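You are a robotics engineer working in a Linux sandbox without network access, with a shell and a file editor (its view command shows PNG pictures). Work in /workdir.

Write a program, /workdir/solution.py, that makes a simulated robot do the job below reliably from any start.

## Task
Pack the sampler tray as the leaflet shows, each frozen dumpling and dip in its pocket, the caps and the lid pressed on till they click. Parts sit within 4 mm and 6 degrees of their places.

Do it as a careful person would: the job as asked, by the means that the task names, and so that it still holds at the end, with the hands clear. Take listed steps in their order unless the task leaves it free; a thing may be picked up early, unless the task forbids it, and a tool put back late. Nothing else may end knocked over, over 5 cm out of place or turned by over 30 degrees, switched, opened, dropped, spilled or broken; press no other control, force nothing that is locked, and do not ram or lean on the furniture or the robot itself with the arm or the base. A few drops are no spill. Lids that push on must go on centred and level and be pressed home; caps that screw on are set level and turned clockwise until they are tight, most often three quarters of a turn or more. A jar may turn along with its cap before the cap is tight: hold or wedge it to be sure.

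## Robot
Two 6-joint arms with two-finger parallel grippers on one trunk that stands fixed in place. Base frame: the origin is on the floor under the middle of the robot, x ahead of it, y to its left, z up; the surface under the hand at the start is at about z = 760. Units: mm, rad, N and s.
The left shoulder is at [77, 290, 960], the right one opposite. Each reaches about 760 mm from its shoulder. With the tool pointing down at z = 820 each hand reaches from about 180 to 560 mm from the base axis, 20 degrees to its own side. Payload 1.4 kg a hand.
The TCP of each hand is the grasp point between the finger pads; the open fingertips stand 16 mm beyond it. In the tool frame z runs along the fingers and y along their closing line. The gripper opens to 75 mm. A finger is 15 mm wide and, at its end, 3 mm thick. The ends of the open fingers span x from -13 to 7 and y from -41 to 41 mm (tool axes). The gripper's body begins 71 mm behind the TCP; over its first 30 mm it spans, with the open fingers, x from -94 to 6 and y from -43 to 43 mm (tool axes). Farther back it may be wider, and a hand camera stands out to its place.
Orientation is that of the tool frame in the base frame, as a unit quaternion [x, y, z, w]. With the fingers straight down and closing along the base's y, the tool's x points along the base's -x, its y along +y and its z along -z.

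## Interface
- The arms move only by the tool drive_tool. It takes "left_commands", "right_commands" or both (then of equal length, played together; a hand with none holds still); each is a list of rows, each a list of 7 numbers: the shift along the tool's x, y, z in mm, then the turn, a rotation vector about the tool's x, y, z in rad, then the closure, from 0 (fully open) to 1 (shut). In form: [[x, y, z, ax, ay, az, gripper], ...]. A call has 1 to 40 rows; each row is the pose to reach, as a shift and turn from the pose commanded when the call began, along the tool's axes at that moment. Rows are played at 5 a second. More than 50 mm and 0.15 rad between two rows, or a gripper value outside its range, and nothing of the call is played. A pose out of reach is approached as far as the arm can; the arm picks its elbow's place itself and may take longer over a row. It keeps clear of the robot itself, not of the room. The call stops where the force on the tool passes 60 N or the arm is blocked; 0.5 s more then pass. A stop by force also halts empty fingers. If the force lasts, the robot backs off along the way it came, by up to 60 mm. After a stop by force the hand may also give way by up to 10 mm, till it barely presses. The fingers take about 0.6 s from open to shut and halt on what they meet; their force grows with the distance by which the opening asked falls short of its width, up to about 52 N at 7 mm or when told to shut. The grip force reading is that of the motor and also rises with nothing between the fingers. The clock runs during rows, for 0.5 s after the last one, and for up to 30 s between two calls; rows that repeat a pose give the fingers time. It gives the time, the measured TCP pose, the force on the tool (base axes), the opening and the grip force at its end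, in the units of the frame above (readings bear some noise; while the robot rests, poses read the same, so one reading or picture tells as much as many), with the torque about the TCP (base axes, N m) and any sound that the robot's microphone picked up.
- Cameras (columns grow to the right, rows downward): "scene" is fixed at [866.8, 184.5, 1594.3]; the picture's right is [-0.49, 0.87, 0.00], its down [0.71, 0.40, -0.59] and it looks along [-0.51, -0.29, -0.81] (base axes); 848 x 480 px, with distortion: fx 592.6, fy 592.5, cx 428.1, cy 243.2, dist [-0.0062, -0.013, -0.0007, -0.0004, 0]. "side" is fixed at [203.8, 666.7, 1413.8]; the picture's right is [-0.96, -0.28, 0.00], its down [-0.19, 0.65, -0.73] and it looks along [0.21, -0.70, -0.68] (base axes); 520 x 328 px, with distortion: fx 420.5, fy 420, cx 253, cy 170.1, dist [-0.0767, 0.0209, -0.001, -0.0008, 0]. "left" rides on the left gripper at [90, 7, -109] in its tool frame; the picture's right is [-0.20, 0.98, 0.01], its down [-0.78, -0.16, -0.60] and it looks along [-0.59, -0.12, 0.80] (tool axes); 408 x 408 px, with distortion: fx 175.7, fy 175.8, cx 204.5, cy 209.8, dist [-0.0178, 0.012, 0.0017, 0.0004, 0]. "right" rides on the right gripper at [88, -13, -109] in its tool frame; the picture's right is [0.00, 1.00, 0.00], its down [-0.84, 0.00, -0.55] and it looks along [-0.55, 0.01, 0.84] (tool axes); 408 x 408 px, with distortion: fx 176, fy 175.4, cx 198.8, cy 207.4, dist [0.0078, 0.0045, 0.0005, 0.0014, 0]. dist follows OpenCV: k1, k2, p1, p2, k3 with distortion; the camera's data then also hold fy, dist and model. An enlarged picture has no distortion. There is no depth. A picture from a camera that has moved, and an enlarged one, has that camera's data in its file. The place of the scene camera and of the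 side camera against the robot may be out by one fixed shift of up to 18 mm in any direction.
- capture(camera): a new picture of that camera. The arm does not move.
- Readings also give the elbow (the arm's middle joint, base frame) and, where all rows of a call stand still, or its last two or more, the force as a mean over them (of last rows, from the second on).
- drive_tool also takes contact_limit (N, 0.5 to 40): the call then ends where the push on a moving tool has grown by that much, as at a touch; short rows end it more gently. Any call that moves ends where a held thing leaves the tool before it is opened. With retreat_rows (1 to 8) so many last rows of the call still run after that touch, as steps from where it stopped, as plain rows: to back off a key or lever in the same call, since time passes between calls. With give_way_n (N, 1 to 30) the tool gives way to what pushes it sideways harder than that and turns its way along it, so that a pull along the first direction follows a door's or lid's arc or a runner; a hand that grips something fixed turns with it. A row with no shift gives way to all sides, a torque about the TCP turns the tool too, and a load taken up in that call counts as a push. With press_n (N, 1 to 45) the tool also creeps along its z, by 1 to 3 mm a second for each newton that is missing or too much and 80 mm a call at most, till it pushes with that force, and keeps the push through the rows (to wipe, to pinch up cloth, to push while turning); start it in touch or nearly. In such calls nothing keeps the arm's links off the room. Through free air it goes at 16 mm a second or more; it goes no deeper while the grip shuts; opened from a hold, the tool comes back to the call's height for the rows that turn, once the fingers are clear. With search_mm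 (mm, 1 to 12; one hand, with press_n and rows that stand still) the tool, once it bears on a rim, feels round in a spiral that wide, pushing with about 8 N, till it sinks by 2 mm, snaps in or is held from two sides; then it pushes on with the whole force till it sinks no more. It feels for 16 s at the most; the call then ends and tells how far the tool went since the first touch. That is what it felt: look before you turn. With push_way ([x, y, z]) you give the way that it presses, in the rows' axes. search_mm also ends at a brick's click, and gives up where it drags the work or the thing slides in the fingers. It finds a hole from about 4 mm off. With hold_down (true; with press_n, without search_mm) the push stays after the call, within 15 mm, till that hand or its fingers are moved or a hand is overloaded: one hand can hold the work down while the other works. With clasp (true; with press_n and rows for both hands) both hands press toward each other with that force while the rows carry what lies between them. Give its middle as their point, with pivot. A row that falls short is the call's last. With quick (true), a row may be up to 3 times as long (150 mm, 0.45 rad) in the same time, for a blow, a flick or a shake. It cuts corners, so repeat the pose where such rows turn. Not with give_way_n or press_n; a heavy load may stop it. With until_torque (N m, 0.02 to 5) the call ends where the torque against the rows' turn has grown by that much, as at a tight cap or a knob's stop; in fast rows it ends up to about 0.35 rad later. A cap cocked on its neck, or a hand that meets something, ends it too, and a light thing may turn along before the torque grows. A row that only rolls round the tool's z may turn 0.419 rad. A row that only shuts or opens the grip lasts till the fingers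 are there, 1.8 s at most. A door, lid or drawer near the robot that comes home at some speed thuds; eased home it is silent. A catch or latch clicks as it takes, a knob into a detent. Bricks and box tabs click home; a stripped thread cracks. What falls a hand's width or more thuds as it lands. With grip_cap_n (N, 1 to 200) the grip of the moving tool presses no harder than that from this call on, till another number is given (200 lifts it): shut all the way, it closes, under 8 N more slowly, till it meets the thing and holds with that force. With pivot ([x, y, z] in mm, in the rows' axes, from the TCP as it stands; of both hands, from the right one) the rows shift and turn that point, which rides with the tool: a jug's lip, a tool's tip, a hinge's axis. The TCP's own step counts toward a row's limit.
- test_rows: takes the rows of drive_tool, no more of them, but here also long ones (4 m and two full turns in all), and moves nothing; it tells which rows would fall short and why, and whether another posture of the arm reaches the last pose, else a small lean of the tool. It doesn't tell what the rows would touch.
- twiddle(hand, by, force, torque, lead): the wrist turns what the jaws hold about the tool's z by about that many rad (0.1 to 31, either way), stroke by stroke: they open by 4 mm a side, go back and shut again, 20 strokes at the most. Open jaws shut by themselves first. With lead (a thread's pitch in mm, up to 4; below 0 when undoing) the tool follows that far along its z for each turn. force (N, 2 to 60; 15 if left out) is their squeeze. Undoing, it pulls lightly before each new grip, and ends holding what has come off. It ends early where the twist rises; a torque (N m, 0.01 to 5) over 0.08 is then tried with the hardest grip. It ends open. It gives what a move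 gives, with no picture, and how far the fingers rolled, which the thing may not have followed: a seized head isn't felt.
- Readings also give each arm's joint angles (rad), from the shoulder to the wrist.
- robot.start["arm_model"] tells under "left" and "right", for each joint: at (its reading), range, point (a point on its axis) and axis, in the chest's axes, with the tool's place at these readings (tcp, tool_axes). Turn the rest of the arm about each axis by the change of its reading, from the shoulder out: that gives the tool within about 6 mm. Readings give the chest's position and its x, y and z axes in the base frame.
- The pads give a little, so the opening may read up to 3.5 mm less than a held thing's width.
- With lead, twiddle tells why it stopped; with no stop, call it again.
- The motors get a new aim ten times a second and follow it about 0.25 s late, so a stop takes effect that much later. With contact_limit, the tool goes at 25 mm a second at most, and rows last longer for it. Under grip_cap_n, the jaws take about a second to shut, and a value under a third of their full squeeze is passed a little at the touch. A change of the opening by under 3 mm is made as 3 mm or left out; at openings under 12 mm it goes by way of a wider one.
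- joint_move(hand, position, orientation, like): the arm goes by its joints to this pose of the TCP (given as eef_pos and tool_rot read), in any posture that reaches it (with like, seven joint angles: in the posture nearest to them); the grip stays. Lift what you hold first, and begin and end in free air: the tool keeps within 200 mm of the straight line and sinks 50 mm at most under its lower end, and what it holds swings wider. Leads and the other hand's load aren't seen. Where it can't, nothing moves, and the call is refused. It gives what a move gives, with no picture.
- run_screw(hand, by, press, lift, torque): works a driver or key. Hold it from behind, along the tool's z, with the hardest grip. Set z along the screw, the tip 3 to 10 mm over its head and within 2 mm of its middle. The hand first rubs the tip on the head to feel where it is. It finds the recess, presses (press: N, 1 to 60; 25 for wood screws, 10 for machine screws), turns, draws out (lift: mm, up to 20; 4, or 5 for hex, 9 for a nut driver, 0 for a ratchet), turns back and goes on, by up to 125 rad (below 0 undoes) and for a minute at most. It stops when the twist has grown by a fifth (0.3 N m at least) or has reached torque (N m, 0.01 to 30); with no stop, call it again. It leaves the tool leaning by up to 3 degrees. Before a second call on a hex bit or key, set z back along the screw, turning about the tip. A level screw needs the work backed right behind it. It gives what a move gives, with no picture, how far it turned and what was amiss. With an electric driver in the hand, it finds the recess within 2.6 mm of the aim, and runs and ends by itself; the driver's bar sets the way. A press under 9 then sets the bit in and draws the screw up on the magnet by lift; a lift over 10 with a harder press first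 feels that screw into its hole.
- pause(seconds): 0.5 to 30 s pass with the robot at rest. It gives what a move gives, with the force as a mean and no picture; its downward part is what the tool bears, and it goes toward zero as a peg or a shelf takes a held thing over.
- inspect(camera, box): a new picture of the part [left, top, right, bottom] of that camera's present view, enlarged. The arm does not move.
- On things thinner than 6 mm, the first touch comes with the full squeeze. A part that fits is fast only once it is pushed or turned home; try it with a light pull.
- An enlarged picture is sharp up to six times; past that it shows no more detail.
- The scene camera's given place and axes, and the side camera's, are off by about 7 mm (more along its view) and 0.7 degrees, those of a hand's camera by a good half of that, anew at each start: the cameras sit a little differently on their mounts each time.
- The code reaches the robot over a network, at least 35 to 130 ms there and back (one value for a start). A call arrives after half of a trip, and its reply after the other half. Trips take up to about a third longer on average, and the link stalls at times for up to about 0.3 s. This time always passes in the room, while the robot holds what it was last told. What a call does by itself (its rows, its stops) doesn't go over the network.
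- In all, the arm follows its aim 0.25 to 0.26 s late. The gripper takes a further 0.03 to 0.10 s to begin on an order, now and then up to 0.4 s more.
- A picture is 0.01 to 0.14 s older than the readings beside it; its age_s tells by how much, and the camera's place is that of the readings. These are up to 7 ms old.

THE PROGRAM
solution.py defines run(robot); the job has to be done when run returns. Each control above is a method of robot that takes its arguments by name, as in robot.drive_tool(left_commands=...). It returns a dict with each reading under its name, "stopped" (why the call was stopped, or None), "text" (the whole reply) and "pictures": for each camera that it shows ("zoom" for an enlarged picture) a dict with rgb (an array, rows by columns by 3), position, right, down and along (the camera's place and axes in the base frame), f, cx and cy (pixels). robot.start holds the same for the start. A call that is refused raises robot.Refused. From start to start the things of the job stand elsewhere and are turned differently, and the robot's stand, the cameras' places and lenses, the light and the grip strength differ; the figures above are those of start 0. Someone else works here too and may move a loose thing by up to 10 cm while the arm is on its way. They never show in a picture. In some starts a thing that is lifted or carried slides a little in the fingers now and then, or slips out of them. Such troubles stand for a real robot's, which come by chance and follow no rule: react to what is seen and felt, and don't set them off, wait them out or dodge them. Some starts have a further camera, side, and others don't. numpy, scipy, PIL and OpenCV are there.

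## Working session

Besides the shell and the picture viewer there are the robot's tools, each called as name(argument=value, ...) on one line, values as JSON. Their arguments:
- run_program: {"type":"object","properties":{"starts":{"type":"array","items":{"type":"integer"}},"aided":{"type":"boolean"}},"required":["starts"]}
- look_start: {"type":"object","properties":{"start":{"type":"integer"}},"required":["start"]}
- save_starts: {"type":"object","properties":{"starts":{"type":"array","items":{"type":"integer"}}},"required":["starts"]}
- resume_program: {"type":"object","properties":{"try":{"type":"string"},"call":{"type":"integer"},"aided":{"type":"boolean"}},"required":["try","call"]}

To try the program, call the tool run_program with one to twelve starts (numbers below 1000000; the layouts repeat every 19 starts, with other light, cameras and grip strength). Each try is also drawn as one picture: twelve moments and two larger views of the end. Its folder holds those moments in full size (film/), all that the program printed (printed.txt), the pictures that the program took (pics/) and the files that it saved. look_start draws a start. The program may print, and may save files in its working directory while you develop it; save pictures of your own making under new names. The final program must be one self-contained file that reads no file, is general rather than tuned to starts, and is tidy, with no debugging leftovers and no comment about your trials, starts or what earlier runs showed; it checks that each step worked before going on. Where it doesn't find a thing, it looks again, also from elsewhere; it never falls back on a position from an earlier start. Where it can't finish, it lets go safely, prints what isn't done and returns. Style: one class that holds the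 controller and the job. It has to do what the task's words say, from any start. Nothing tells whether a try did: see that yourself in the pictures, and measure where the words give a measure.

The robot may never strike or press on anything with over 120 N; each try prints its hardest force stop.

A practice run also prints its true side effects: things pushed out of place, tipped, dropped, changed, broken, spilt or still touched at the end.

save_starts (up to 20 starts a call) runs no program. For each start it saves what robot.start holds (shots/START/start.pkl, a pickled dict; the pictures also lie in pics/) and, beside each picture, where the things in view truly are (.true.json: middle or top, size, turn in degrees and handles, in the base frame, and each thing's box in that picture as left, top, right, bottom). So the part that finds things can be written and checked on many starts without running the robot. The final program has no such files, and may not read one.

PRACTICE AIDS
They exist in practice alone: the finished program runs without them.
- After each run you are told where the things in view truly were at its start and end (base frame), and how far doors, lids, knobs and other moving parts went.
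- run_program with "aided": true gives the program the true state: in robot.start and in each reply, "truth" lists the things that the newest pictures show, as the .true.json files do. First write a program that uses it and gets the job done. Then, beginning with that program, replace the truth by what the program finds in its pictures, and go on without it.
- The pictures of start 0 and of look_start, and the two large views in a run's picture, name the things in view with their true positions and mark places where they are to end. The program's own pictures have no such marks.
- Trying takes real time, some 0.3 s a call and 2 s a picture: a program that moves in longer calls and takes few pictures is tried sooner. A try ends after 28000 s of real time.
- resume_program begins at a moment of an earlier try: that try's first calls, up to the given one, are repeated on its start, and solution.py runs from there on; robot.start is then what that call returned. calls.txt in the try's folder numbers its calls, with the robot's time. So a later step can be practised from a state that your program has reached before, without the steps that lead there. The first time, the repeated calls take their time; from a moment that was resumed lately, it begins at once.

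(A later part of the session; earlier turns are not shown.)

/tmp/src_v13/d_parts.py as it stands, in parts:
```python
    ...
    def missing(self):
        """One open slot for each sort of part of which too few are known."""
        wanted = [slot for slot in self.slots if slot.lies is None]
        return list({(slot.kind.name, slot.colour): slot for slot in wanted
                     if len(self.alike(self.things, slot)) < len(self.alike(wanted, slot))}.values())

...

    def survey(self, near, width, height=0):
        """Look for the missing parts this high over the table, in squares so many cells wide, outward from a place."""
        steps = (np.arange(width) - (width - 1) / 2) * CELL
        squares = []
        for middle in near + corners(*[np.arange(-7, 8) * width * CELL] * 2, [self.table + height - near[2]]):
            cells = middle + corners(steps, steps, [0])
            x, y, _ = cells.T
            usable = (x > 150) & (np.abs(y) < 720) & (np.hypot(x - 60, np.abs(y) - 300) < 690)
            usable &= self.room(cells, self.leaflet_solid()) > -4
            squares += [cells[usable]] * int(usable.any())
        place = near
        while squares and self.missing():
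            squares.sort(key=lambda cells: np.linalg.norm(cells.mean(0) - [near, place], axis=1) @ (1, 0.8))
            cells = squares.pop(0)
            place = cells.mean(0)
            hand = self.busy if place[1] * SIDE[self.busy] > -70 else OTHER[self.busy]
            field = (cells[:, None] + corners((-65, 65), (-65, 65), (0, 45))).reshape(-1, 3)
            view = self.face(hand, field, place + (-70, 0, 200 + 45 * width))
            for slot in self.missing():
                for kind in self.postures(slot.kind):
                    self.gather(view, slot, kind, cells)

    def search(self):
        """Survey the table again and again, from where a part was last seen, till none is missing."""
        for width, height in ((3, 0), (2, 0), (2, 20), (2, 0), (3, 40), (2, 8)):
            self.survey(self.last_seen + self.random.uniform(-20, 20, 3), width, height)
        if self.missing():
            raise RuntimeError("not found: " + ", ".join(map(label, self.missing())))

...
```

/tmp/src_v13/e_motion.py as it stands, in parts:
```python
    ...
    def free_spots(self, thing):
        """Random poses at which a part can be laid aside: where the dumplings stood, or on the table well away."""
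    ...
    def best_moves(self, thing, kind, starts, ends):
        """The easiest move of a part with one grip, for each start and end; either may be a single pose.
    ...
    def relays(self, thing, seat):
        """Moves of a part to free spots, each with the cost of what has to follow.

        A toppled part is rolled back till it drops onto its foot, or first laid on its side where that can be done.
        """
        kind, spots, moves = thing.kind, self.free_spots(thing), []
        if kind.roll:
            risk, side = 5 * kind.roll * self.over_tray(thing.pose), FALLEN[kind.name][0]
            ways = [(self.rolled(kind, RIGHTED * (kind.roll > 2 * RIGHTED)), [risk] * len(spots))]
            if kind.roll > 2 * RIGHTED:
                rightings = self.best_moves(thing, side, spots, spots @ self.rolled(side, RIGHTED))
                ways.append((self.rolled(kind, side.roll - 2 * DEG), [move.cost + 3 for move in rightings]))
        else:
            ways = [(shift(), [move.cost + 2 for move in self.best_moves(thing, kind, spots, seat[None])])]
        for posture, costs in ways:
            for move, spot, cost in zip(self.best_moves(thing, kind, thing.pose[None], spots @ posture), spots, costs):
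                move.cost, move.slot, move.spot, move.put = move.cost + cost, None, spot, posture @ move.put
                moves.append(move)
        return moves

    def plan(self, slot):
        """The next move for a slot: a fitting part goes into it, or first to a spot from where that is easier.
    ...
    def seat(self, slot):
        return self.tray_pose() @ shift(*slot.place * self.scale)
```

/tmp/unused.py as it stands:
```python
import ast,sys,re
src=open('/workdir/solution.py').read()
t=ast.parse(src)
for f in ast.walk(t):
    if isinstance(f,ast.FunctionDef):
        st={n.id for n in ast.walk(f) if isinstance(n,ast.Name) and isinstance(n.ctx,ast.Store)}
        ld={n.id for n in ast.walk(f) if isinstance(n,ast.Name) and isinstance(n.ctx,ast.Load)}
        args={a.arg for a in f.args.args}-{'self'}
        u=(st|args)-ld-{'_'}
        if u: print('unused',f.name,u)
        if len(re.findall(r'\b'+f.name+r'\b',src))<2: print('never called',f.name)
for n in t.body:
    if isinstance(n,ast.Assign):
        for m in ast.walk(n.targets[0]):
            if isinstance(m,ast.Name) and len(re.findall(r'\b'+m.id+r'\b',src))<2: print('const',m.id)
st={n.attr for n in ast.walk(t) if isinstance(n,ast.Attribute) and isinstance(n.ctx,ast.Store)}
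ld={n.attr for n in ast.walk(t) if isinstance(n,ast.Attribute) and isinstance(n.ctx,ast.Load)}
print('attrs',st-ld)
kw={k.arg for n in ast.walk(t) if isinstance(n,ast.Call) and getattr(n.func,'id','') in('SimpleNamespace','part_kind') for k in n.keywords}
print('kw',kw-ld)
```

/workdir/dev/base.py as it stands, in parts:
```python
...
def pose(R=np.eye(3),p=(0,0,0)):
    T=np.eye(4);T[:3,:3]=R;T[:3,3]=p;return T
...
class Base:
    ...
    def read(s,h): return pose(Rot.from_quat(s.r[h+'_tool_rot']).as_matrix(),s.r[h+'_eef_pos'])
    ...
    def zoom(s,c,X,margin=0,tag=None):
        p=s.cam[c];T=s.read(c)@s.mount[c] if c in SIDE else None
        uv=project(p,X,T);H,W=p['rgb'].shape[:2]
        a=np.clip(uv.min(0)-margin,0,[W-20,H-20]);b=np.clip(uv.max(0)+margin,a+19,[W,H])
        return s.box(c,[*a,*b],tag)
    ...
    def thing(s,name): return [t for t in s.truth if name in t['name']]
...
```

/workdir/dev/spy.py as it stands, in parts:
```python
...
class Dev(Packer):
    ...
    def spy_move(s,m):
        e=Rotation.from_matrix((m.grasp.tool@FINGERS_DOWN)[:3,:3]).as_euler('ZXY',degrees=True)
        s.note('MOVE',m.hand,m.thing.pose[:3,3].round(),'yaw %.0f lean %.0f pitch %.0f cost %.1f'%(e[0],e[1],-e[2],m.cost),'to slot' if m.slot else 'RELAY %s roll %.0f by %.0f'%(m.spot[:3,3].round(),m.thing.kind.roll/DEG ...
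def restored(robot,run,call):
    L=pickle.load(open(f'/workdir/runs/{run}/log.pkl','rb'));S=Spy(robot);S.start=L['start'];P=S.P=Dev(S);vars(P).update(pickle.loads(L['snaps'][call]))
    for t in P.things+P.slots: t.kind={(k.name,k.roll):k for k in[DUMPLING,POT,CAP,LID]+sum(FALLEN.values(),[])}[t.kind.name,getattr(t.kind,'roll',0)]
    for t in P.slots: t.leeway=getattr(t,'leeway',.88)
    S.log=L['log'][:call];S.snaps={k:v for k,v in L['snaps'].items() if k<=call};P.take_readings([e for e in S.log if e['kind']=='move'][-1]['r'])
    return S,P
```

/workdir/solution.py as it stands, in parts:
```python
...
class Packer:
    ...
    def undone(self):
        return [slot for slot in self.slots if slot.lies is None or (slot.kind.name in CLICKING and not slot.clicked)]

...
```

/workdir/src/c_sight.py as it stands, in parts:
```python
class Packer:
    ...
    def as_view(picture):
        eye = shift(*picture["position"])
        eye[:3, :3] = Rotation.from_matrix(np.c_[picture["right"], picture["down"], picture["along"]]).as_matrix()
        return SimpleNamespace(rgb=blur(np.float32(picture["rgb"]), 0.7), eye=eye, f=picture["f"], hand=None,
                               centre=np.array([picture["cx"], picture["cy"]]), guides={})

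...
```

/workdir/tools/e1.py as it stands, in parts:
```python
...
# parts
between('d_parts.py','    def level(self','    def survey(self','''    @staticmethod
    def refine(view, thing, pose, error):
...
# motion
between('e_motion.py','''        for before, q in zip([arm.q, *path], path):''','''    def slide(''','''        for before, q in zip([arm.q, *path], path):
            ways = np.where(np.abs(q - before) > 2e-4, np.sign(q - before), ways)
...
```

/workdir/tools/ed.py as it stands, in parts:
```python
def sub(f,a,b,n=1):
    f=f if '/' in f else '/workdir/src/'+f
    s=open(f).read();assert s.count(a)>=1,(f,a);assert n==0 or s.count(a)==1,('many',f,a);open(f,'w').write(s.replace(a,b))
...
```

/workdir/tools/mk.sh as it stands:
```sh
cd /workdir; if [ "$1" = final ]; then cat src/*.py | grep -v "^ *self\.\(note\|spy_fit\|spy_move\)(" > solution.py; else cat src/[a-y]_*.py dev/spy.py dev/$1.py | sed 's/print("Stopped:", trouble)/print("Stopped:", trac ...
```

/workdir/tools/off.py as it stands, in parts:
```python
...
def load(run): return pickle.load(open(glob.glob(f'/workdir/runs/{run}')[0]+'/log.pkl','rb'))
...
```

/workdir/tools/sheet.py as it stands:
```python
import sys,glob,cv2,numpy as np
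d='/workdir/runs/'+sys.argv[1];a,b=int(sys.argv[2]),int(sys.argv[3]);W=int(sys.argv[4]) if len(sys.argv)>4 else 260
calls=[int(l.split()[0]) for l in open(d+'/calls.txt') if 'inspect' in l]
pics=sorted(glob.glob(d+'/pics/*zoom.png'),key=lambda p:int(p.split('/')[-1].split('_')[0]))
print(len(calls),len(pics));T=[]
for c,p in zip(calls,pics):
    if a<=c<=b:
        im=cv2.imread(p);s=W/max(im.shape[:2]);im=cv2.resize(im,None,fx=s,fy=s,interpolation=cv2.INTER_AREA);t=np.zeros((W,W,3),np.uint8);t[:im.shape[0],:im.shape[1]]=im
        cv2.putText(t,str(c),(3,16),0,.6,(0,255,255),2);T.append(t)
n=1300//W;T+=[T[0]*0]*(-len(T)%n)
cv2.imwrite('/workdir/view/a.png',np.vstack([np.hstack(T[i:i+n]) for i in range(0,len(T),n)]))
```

```bash
cd /workdir/tools && python sheet.py 045_start243 780 812 260 && cp ../view/a.png ../view/s1.png && python sheet.py 045_start243 58 130 185 && cp ../view/a.png ../view/s2.png; sed -n 803,811p ../runs/045_start243/calls.txt
```

```text
490 490
490 490
803 1159.7 s drive_tool
804 1159.9 s inspect
805 1162.5 s drive_tool
806 1164.4 s drive_tool
807 1166.7 s drive_tool
808 1168.1 s drive_tool
809 1169.6 s drive_tool
810 1169.7 s inspect
811 1172.7 s drive_tool
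```

View /workdir/view/s1.png

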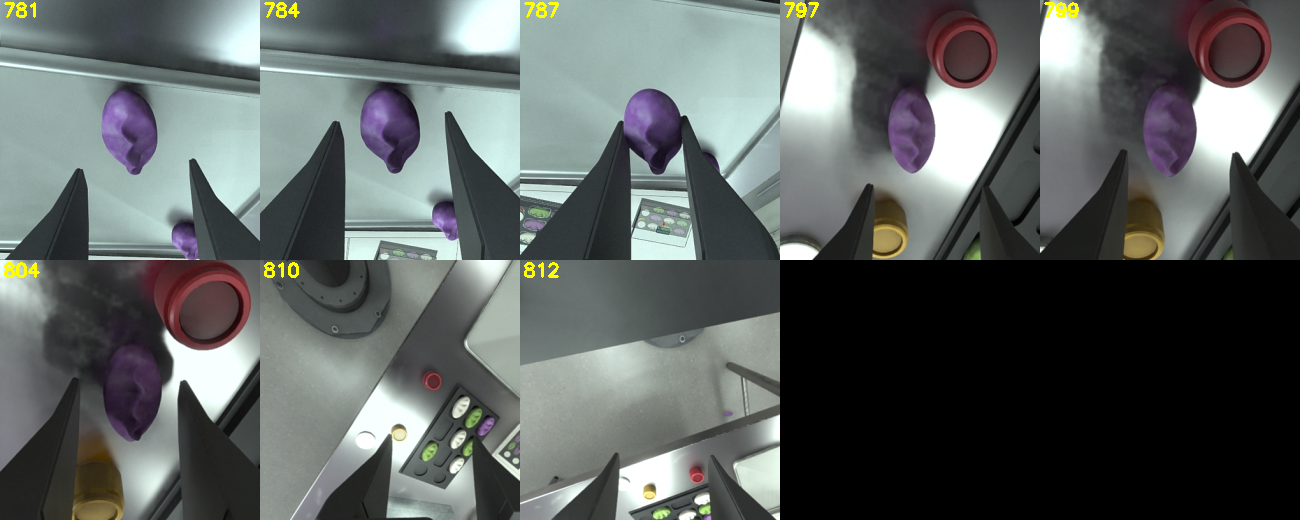

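View /workdir/view/s2.png

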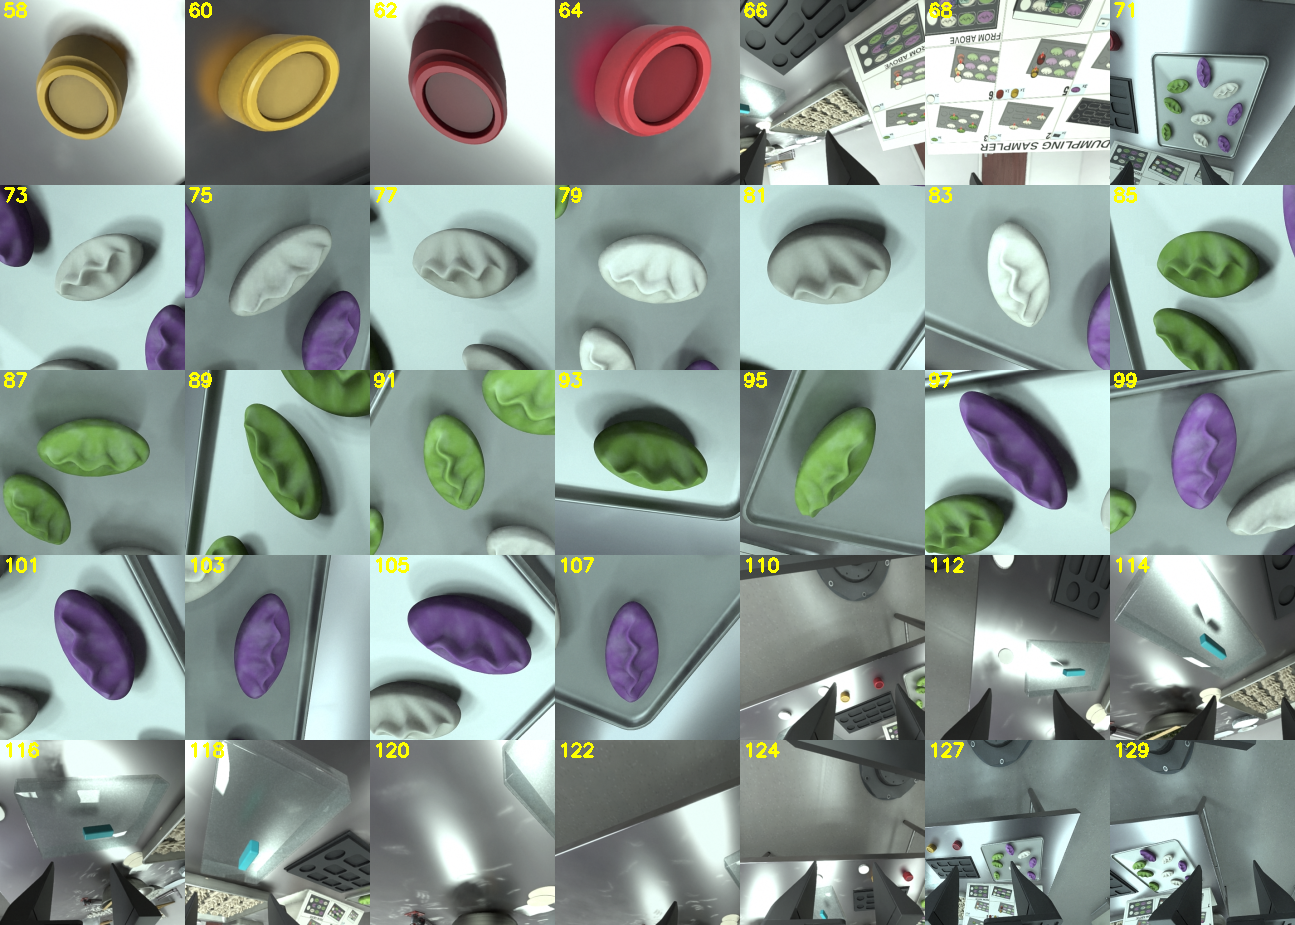

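```bash
cd /workdir/tools && python - <<'E'
import glob,json,numpy as np,cv2
d='/workdir/runs/045_start243'
calls=[int(l.split()[0]) for l in open(d+'/calls.txt') if 'inspect' in l]
pics=sorted(glob.glob(d+'/pics/*zoom.json'),key=lambda p:int(p.split('/')[-1].split('_')[0]))
T=[]
for P in ((496,-395,766),(430,-233,766)):
  for c,p in zip(calls,pics):
    if 52<c<392:
        j=json.load(open(p));v=np.array(P)-j['position'];z=v@j['along']
        if z<20: continue
        u=np.array([v@j['right'],v@j['down']])/z*j['f']+(j['cx'],j['cy']);im=cv2.imread(p[:-4]+'png');h,w=im.shape[:2]
        if abs(u[0]-w/2)<.36*w and abs(u[1]-h/2)<.36*h and np.hypot(v[0]-70,v[1])<170:
            r=int(45*j['f']/z);t=cv2.resize(cv2.getRectSubPix(im,(2*r,2*r),tuple(map(float,u))),(160,160),interpolation=cv2.INTER_CUBIC);cv2.putText(t,'%d f%d'%(c,j['f']),(3,14),0,.5,(0,0,255),1);T.append(t)
  T+=[T[0]*0]*(-len(T)%8)
cv2.imwrite('/workdir/view/b.png',np.vstack([np.hstack(T[i:i+8]) for i in range(0,len(T),8)]))
E
```

```text
(no output)
```

View /workdir/view/b.png

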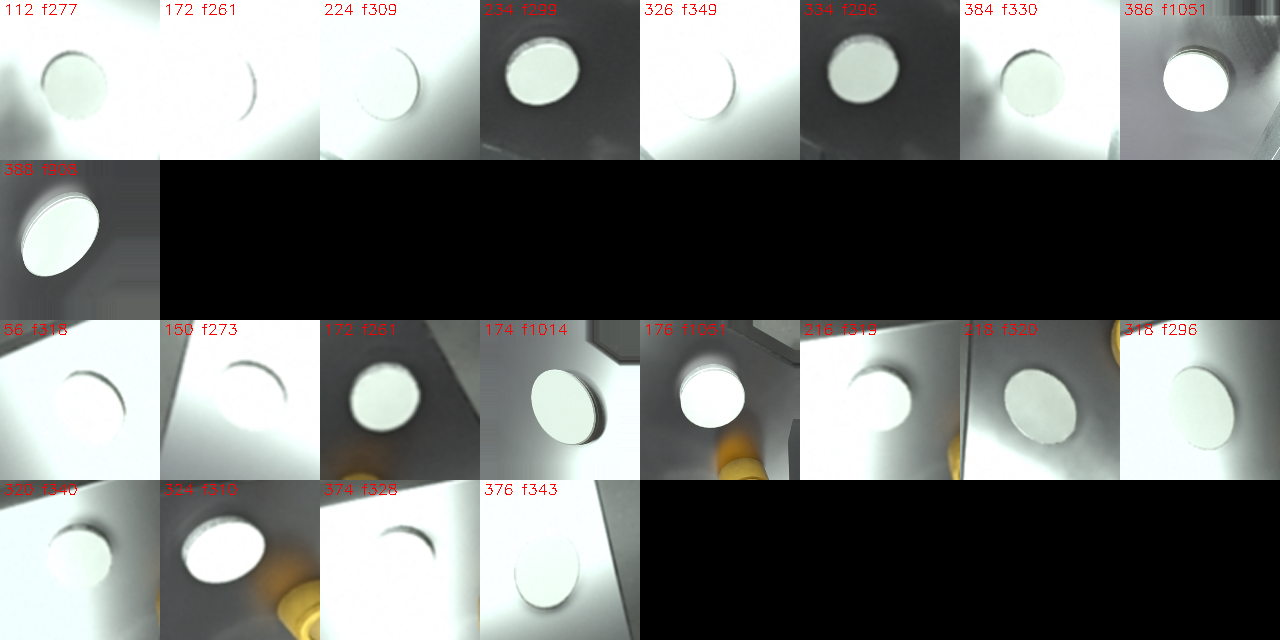

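```bash
cd /workdir/tools && python - <<'E'
from ed import *
sub('d_parts.py','def survey(self, near, width, height=0):','def survey(self, near, width, height=0, aside=0):')
sub('d_parts.py','place + (-70, 0, 200 + 45 * width)','place + (-70, aside, 200 + 45 * width)')
sub('d_parts.py','''        """Survey the table again and again, from where a part was last seen, till none is missing."""
        for width, height in ((3, 0), (2, 0), (2, 20), (2, 0), (3, 40), (2, 8)):
            self.survey(self.last_seen + self.random.uniform(-20, 20, 3), width, height)
''','''        """Survey the table again and again till no part is missing, from changing sides as glare may hide one."""
        begun = self.steel is not None
        for width, height, aside in ((3, 0, 0), (2, 0, 150), (2, 20, -60), (2, 0, -150), (3, 40, 60), (2, 8, 0)):
            self.survey(self.last_seen + self.random.uniform(-20, 20, 3), width, height * begun, aside)
''')
sub('e_motion.py','''        A toppled part is rolled back till it drops onto its foot, or first laid on its side where that can be done.
        """
        kind, spots, moves = thing.kind, self.free_spots(thing), []
''','''        A toppled part is rolled back till it drops onto its foot, or first laid on its side where that can be done.
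        Spots toward the table's front edge cost more.
        """
        kind, spots, moves = thing.kind, self.free_spots(thing), []
        before = spots[:, None, :2, 3] - [(20, 0), (40, 0), (60, 0), (80, 0)]
        exposure = (self.worktop.find_simplex(before) < 0).sum(1) / 2
''')
sub('e_motion.py','[move.cost + 2 for move in self.best_moves(thing, kind, spots, seat[None])]','[move.cost + 1.5 for move in self.best_moves(thing, kind, spots, seat[None])]')
sub('e_motion.py','''            for move, spot, cost in zip(self.best_moves(thing, kind, thing.pose[None], spots @ posture), spots, costs):
''','''            firsts = self.best_moves(thing, kind, thing.pose[None], spots @ posture)
            for move, spot, cost in zip(firsts, spots, costs + exposure):
''')
E
cd /workdir && sh tools/mk.sh full && cat > tools/t_expo.py <<'E'
import sys,pickle,re,os,numpy as np
sys.path.insert(0,'/workdir');os.chdir('/tmp')
import solution as S
class R: Refused=Exception
for run in sys.argv[1:]:
    txt=open(f'/workdir/runs/{run}/notes.txt').read().split('\n');L=pickle.load(open(f'/workdir/runs/{run}/log.pkl','rb'));R.start=L['start']
    S.pickle.load=lambda f,L=L:L
    for l in txt:
        if 'RELAY' in l:
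            c=int(re.search(r'#(\d+)',l)[1])
            if c in L['snaps']:
                sp,P=S.restored(R,run,c);print(run,l[4:]);P.note=lambda *a:print('   new:',*a);P.spy_move(P.plan(P.undone()[0]))
    import importlib,_pickle;S.pickle.load=_pickle.load
E
cd tools && python t_expo.py 031_start110 031_start86 031_start88 030_start83 2>&1 | sed 's/roll 0 by -*0//' | cut -c1-130
```

```text
031_start110 #332 MOVE left [509. 108. 763.] yaw -0 lean 0 pitch 6 cost 12.2 RELAY [479. 113. 761.] 
   new: MOVE left [509. 108. 763.] yaw -0 lean 3 pitch 6 cost 11.8 RELAY [495. 125. 761.] 
031_start110 #387 MOVE left [585. 109. 763.] yaw -0 lean 0 pitch 30 cost 4.2 RELAY [ 441. -120.  757.] 
   new: MOVE left [585. 109. 763.] yaw -0 lean 0 pitch 36 cost 4.6 RELAY [ 476. -119.  757.] 
031_start110 #453 MOVE left [426. 150. 762.] yaw -0 lean 0 pitch 24 cost 40.6 RELAY [ 424. -118.  757.] 
   new: MOVE right [426. 150. 762.] yaw -0 lean 0 pitch 30 cost 40.5 RELAY [ 504. -261.  757.] 
031_start110 #518 MOVE left [552. 262. 763.] yaw -0 lean 0 pitch 24 cost 4.8 RELAY [ 453. -104.  757.] 
   new: MOVE left [552. 262. 763.] yaw -0 lean 0 pitch 24 cost 5.3 RELAY [ 453. -104.  757.] 
031_start88 #163 MOVE left [462. 242. 770.] yaw -0 lean 0 pitch 12 cost 3.1 RELAY [372.  -4. 766.] 
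   new: MOVE left [462. 242. 770.] yaw -0 lean 0 pitch 18 cost 3.1 RELAY [418. -93. 766.] 
031_start88 #239 MOVE left [534. 239. 770.] yaw -0 lean 0 pitch 12 cost 7.5 RELAY [396.  13. 766.] 
   new: MOVE left [534. 239. 770.] yaw -0 lean 0 pitch 24 cost 7.7 RELAY [ 427. -106.  766.] 
031_start88 #313 MOVE left [584. 177. 771.] yaw -0 lean -3 pitch 18 cost 3.7 RELAY [353. -26. 766.] 
   new: MOVE left [584. 177. 771.] yaw -0 lean -3 pitch 24 cost 3.9 RELAY [ 412. -128.  766.] 
031_start88 #388 MOVE left [530. 105. 772.] yaw -0 lean 3 pitch 18 cost 5.2 RELAY [370.  -0. 765.] 
   new: MOVE left [530. 105. 772.] yaw -0 lean 3 pitch 24 cost 5.1 RELAY [418. -92. 765.] 
031_start88 #435 MOVE left [528. 159. 771.] yaw -0 lean 0 pitch 18 cost 4.2 RELAY [340. -75. 765.] 
   new: MOVE left [528. 159. 771.] yaw -0 lean -3 pitch 24 cost 4.4 RELAY [ 408. -128.  765.] 
030_start83 #153 MOVE left [441. 158. 769.] yaw -0 lean 3 pitch 24 cost 6.1 RELAY [394. -94. 765.] 
   new: MOVE left [441. 158. 769.] yaw -0 lean 3 pitch 30 cost 6.7 RELAY [ 434. -144.  765.] 
030_start83 #279 MOVE left [596. 231. 769.] yaw -0 lean -3 pitch 24 cost 11.1 RELAY [410. -95. 766.] 
   new: MOVE left [596. 231. 769.] yaw -0 lean -3 pitch 24 cost 11.7 RELAY [ 415. -114.  766.] 
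030_start83 #355 MOVE left [585. 174. 769.] yaw -0 lean 0 pitch 30 cost 8.0 RELAY [ 416. -120.  766.] 
   new: MOVE left [585. 174. 769.] yaw -0 lean 0 pitch 30 cost 8.5 RELAY [ 416. -120.  766.] 
030_start83 #421 MOVE left [518. 198. 769.] yaw -0 lean -6 pitch 12 cost 3.7 RELAY [404. -87. 767.] 
   new: MOVE left [518. 198. 769.] yaw -0 lean -6 pitch 12 cost 4.7 RELAY [418. -95. 767.] 
030_start83 #504 MOVE left [460. 203. 770.] yaw -0 lean 0 pitch 18 cost 6.2 RELAY [394. -70. 767.] 
   new: MOVE left [460. 203. 770.] yaw -0 lean 0 pitch 18 cost 7.2 RELAY [401. -78. 767.] 
030_start83 #555 MOVE left [536. 284. 769.] yaw -0 lean 3 pitch 12 cost 4.4 RELAY [408.  21. 767.] 
   new: MOVE left [536. 284. 769.] yaw -0 lean 0 pitch 24 cost 5.4 RELAY [ 427. -119.  767.] 
```

```bash
cd /workdir && python -c "
import numpy as np
from scipy.spatial import Delaunay
print((Delaunay(np.random.rand(9,2)).find_simplex(np.zeros((0,4,2)))<0).sum(1)/2+[])" && sh tools/mk.sh final && python /tmp/unused.py; awk 'length>120' solution.py; grep -n "note(\|spy\|open(\|truth" solution.py; cp solution.py /tmp/final_046.py; rm -rf /tmp/src_v14; cp -r src /tmp/src_v14; wc -l solution.py
```

```text
[]
never called __init__
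attrs set()
kw {None}
1763 solution.py
```

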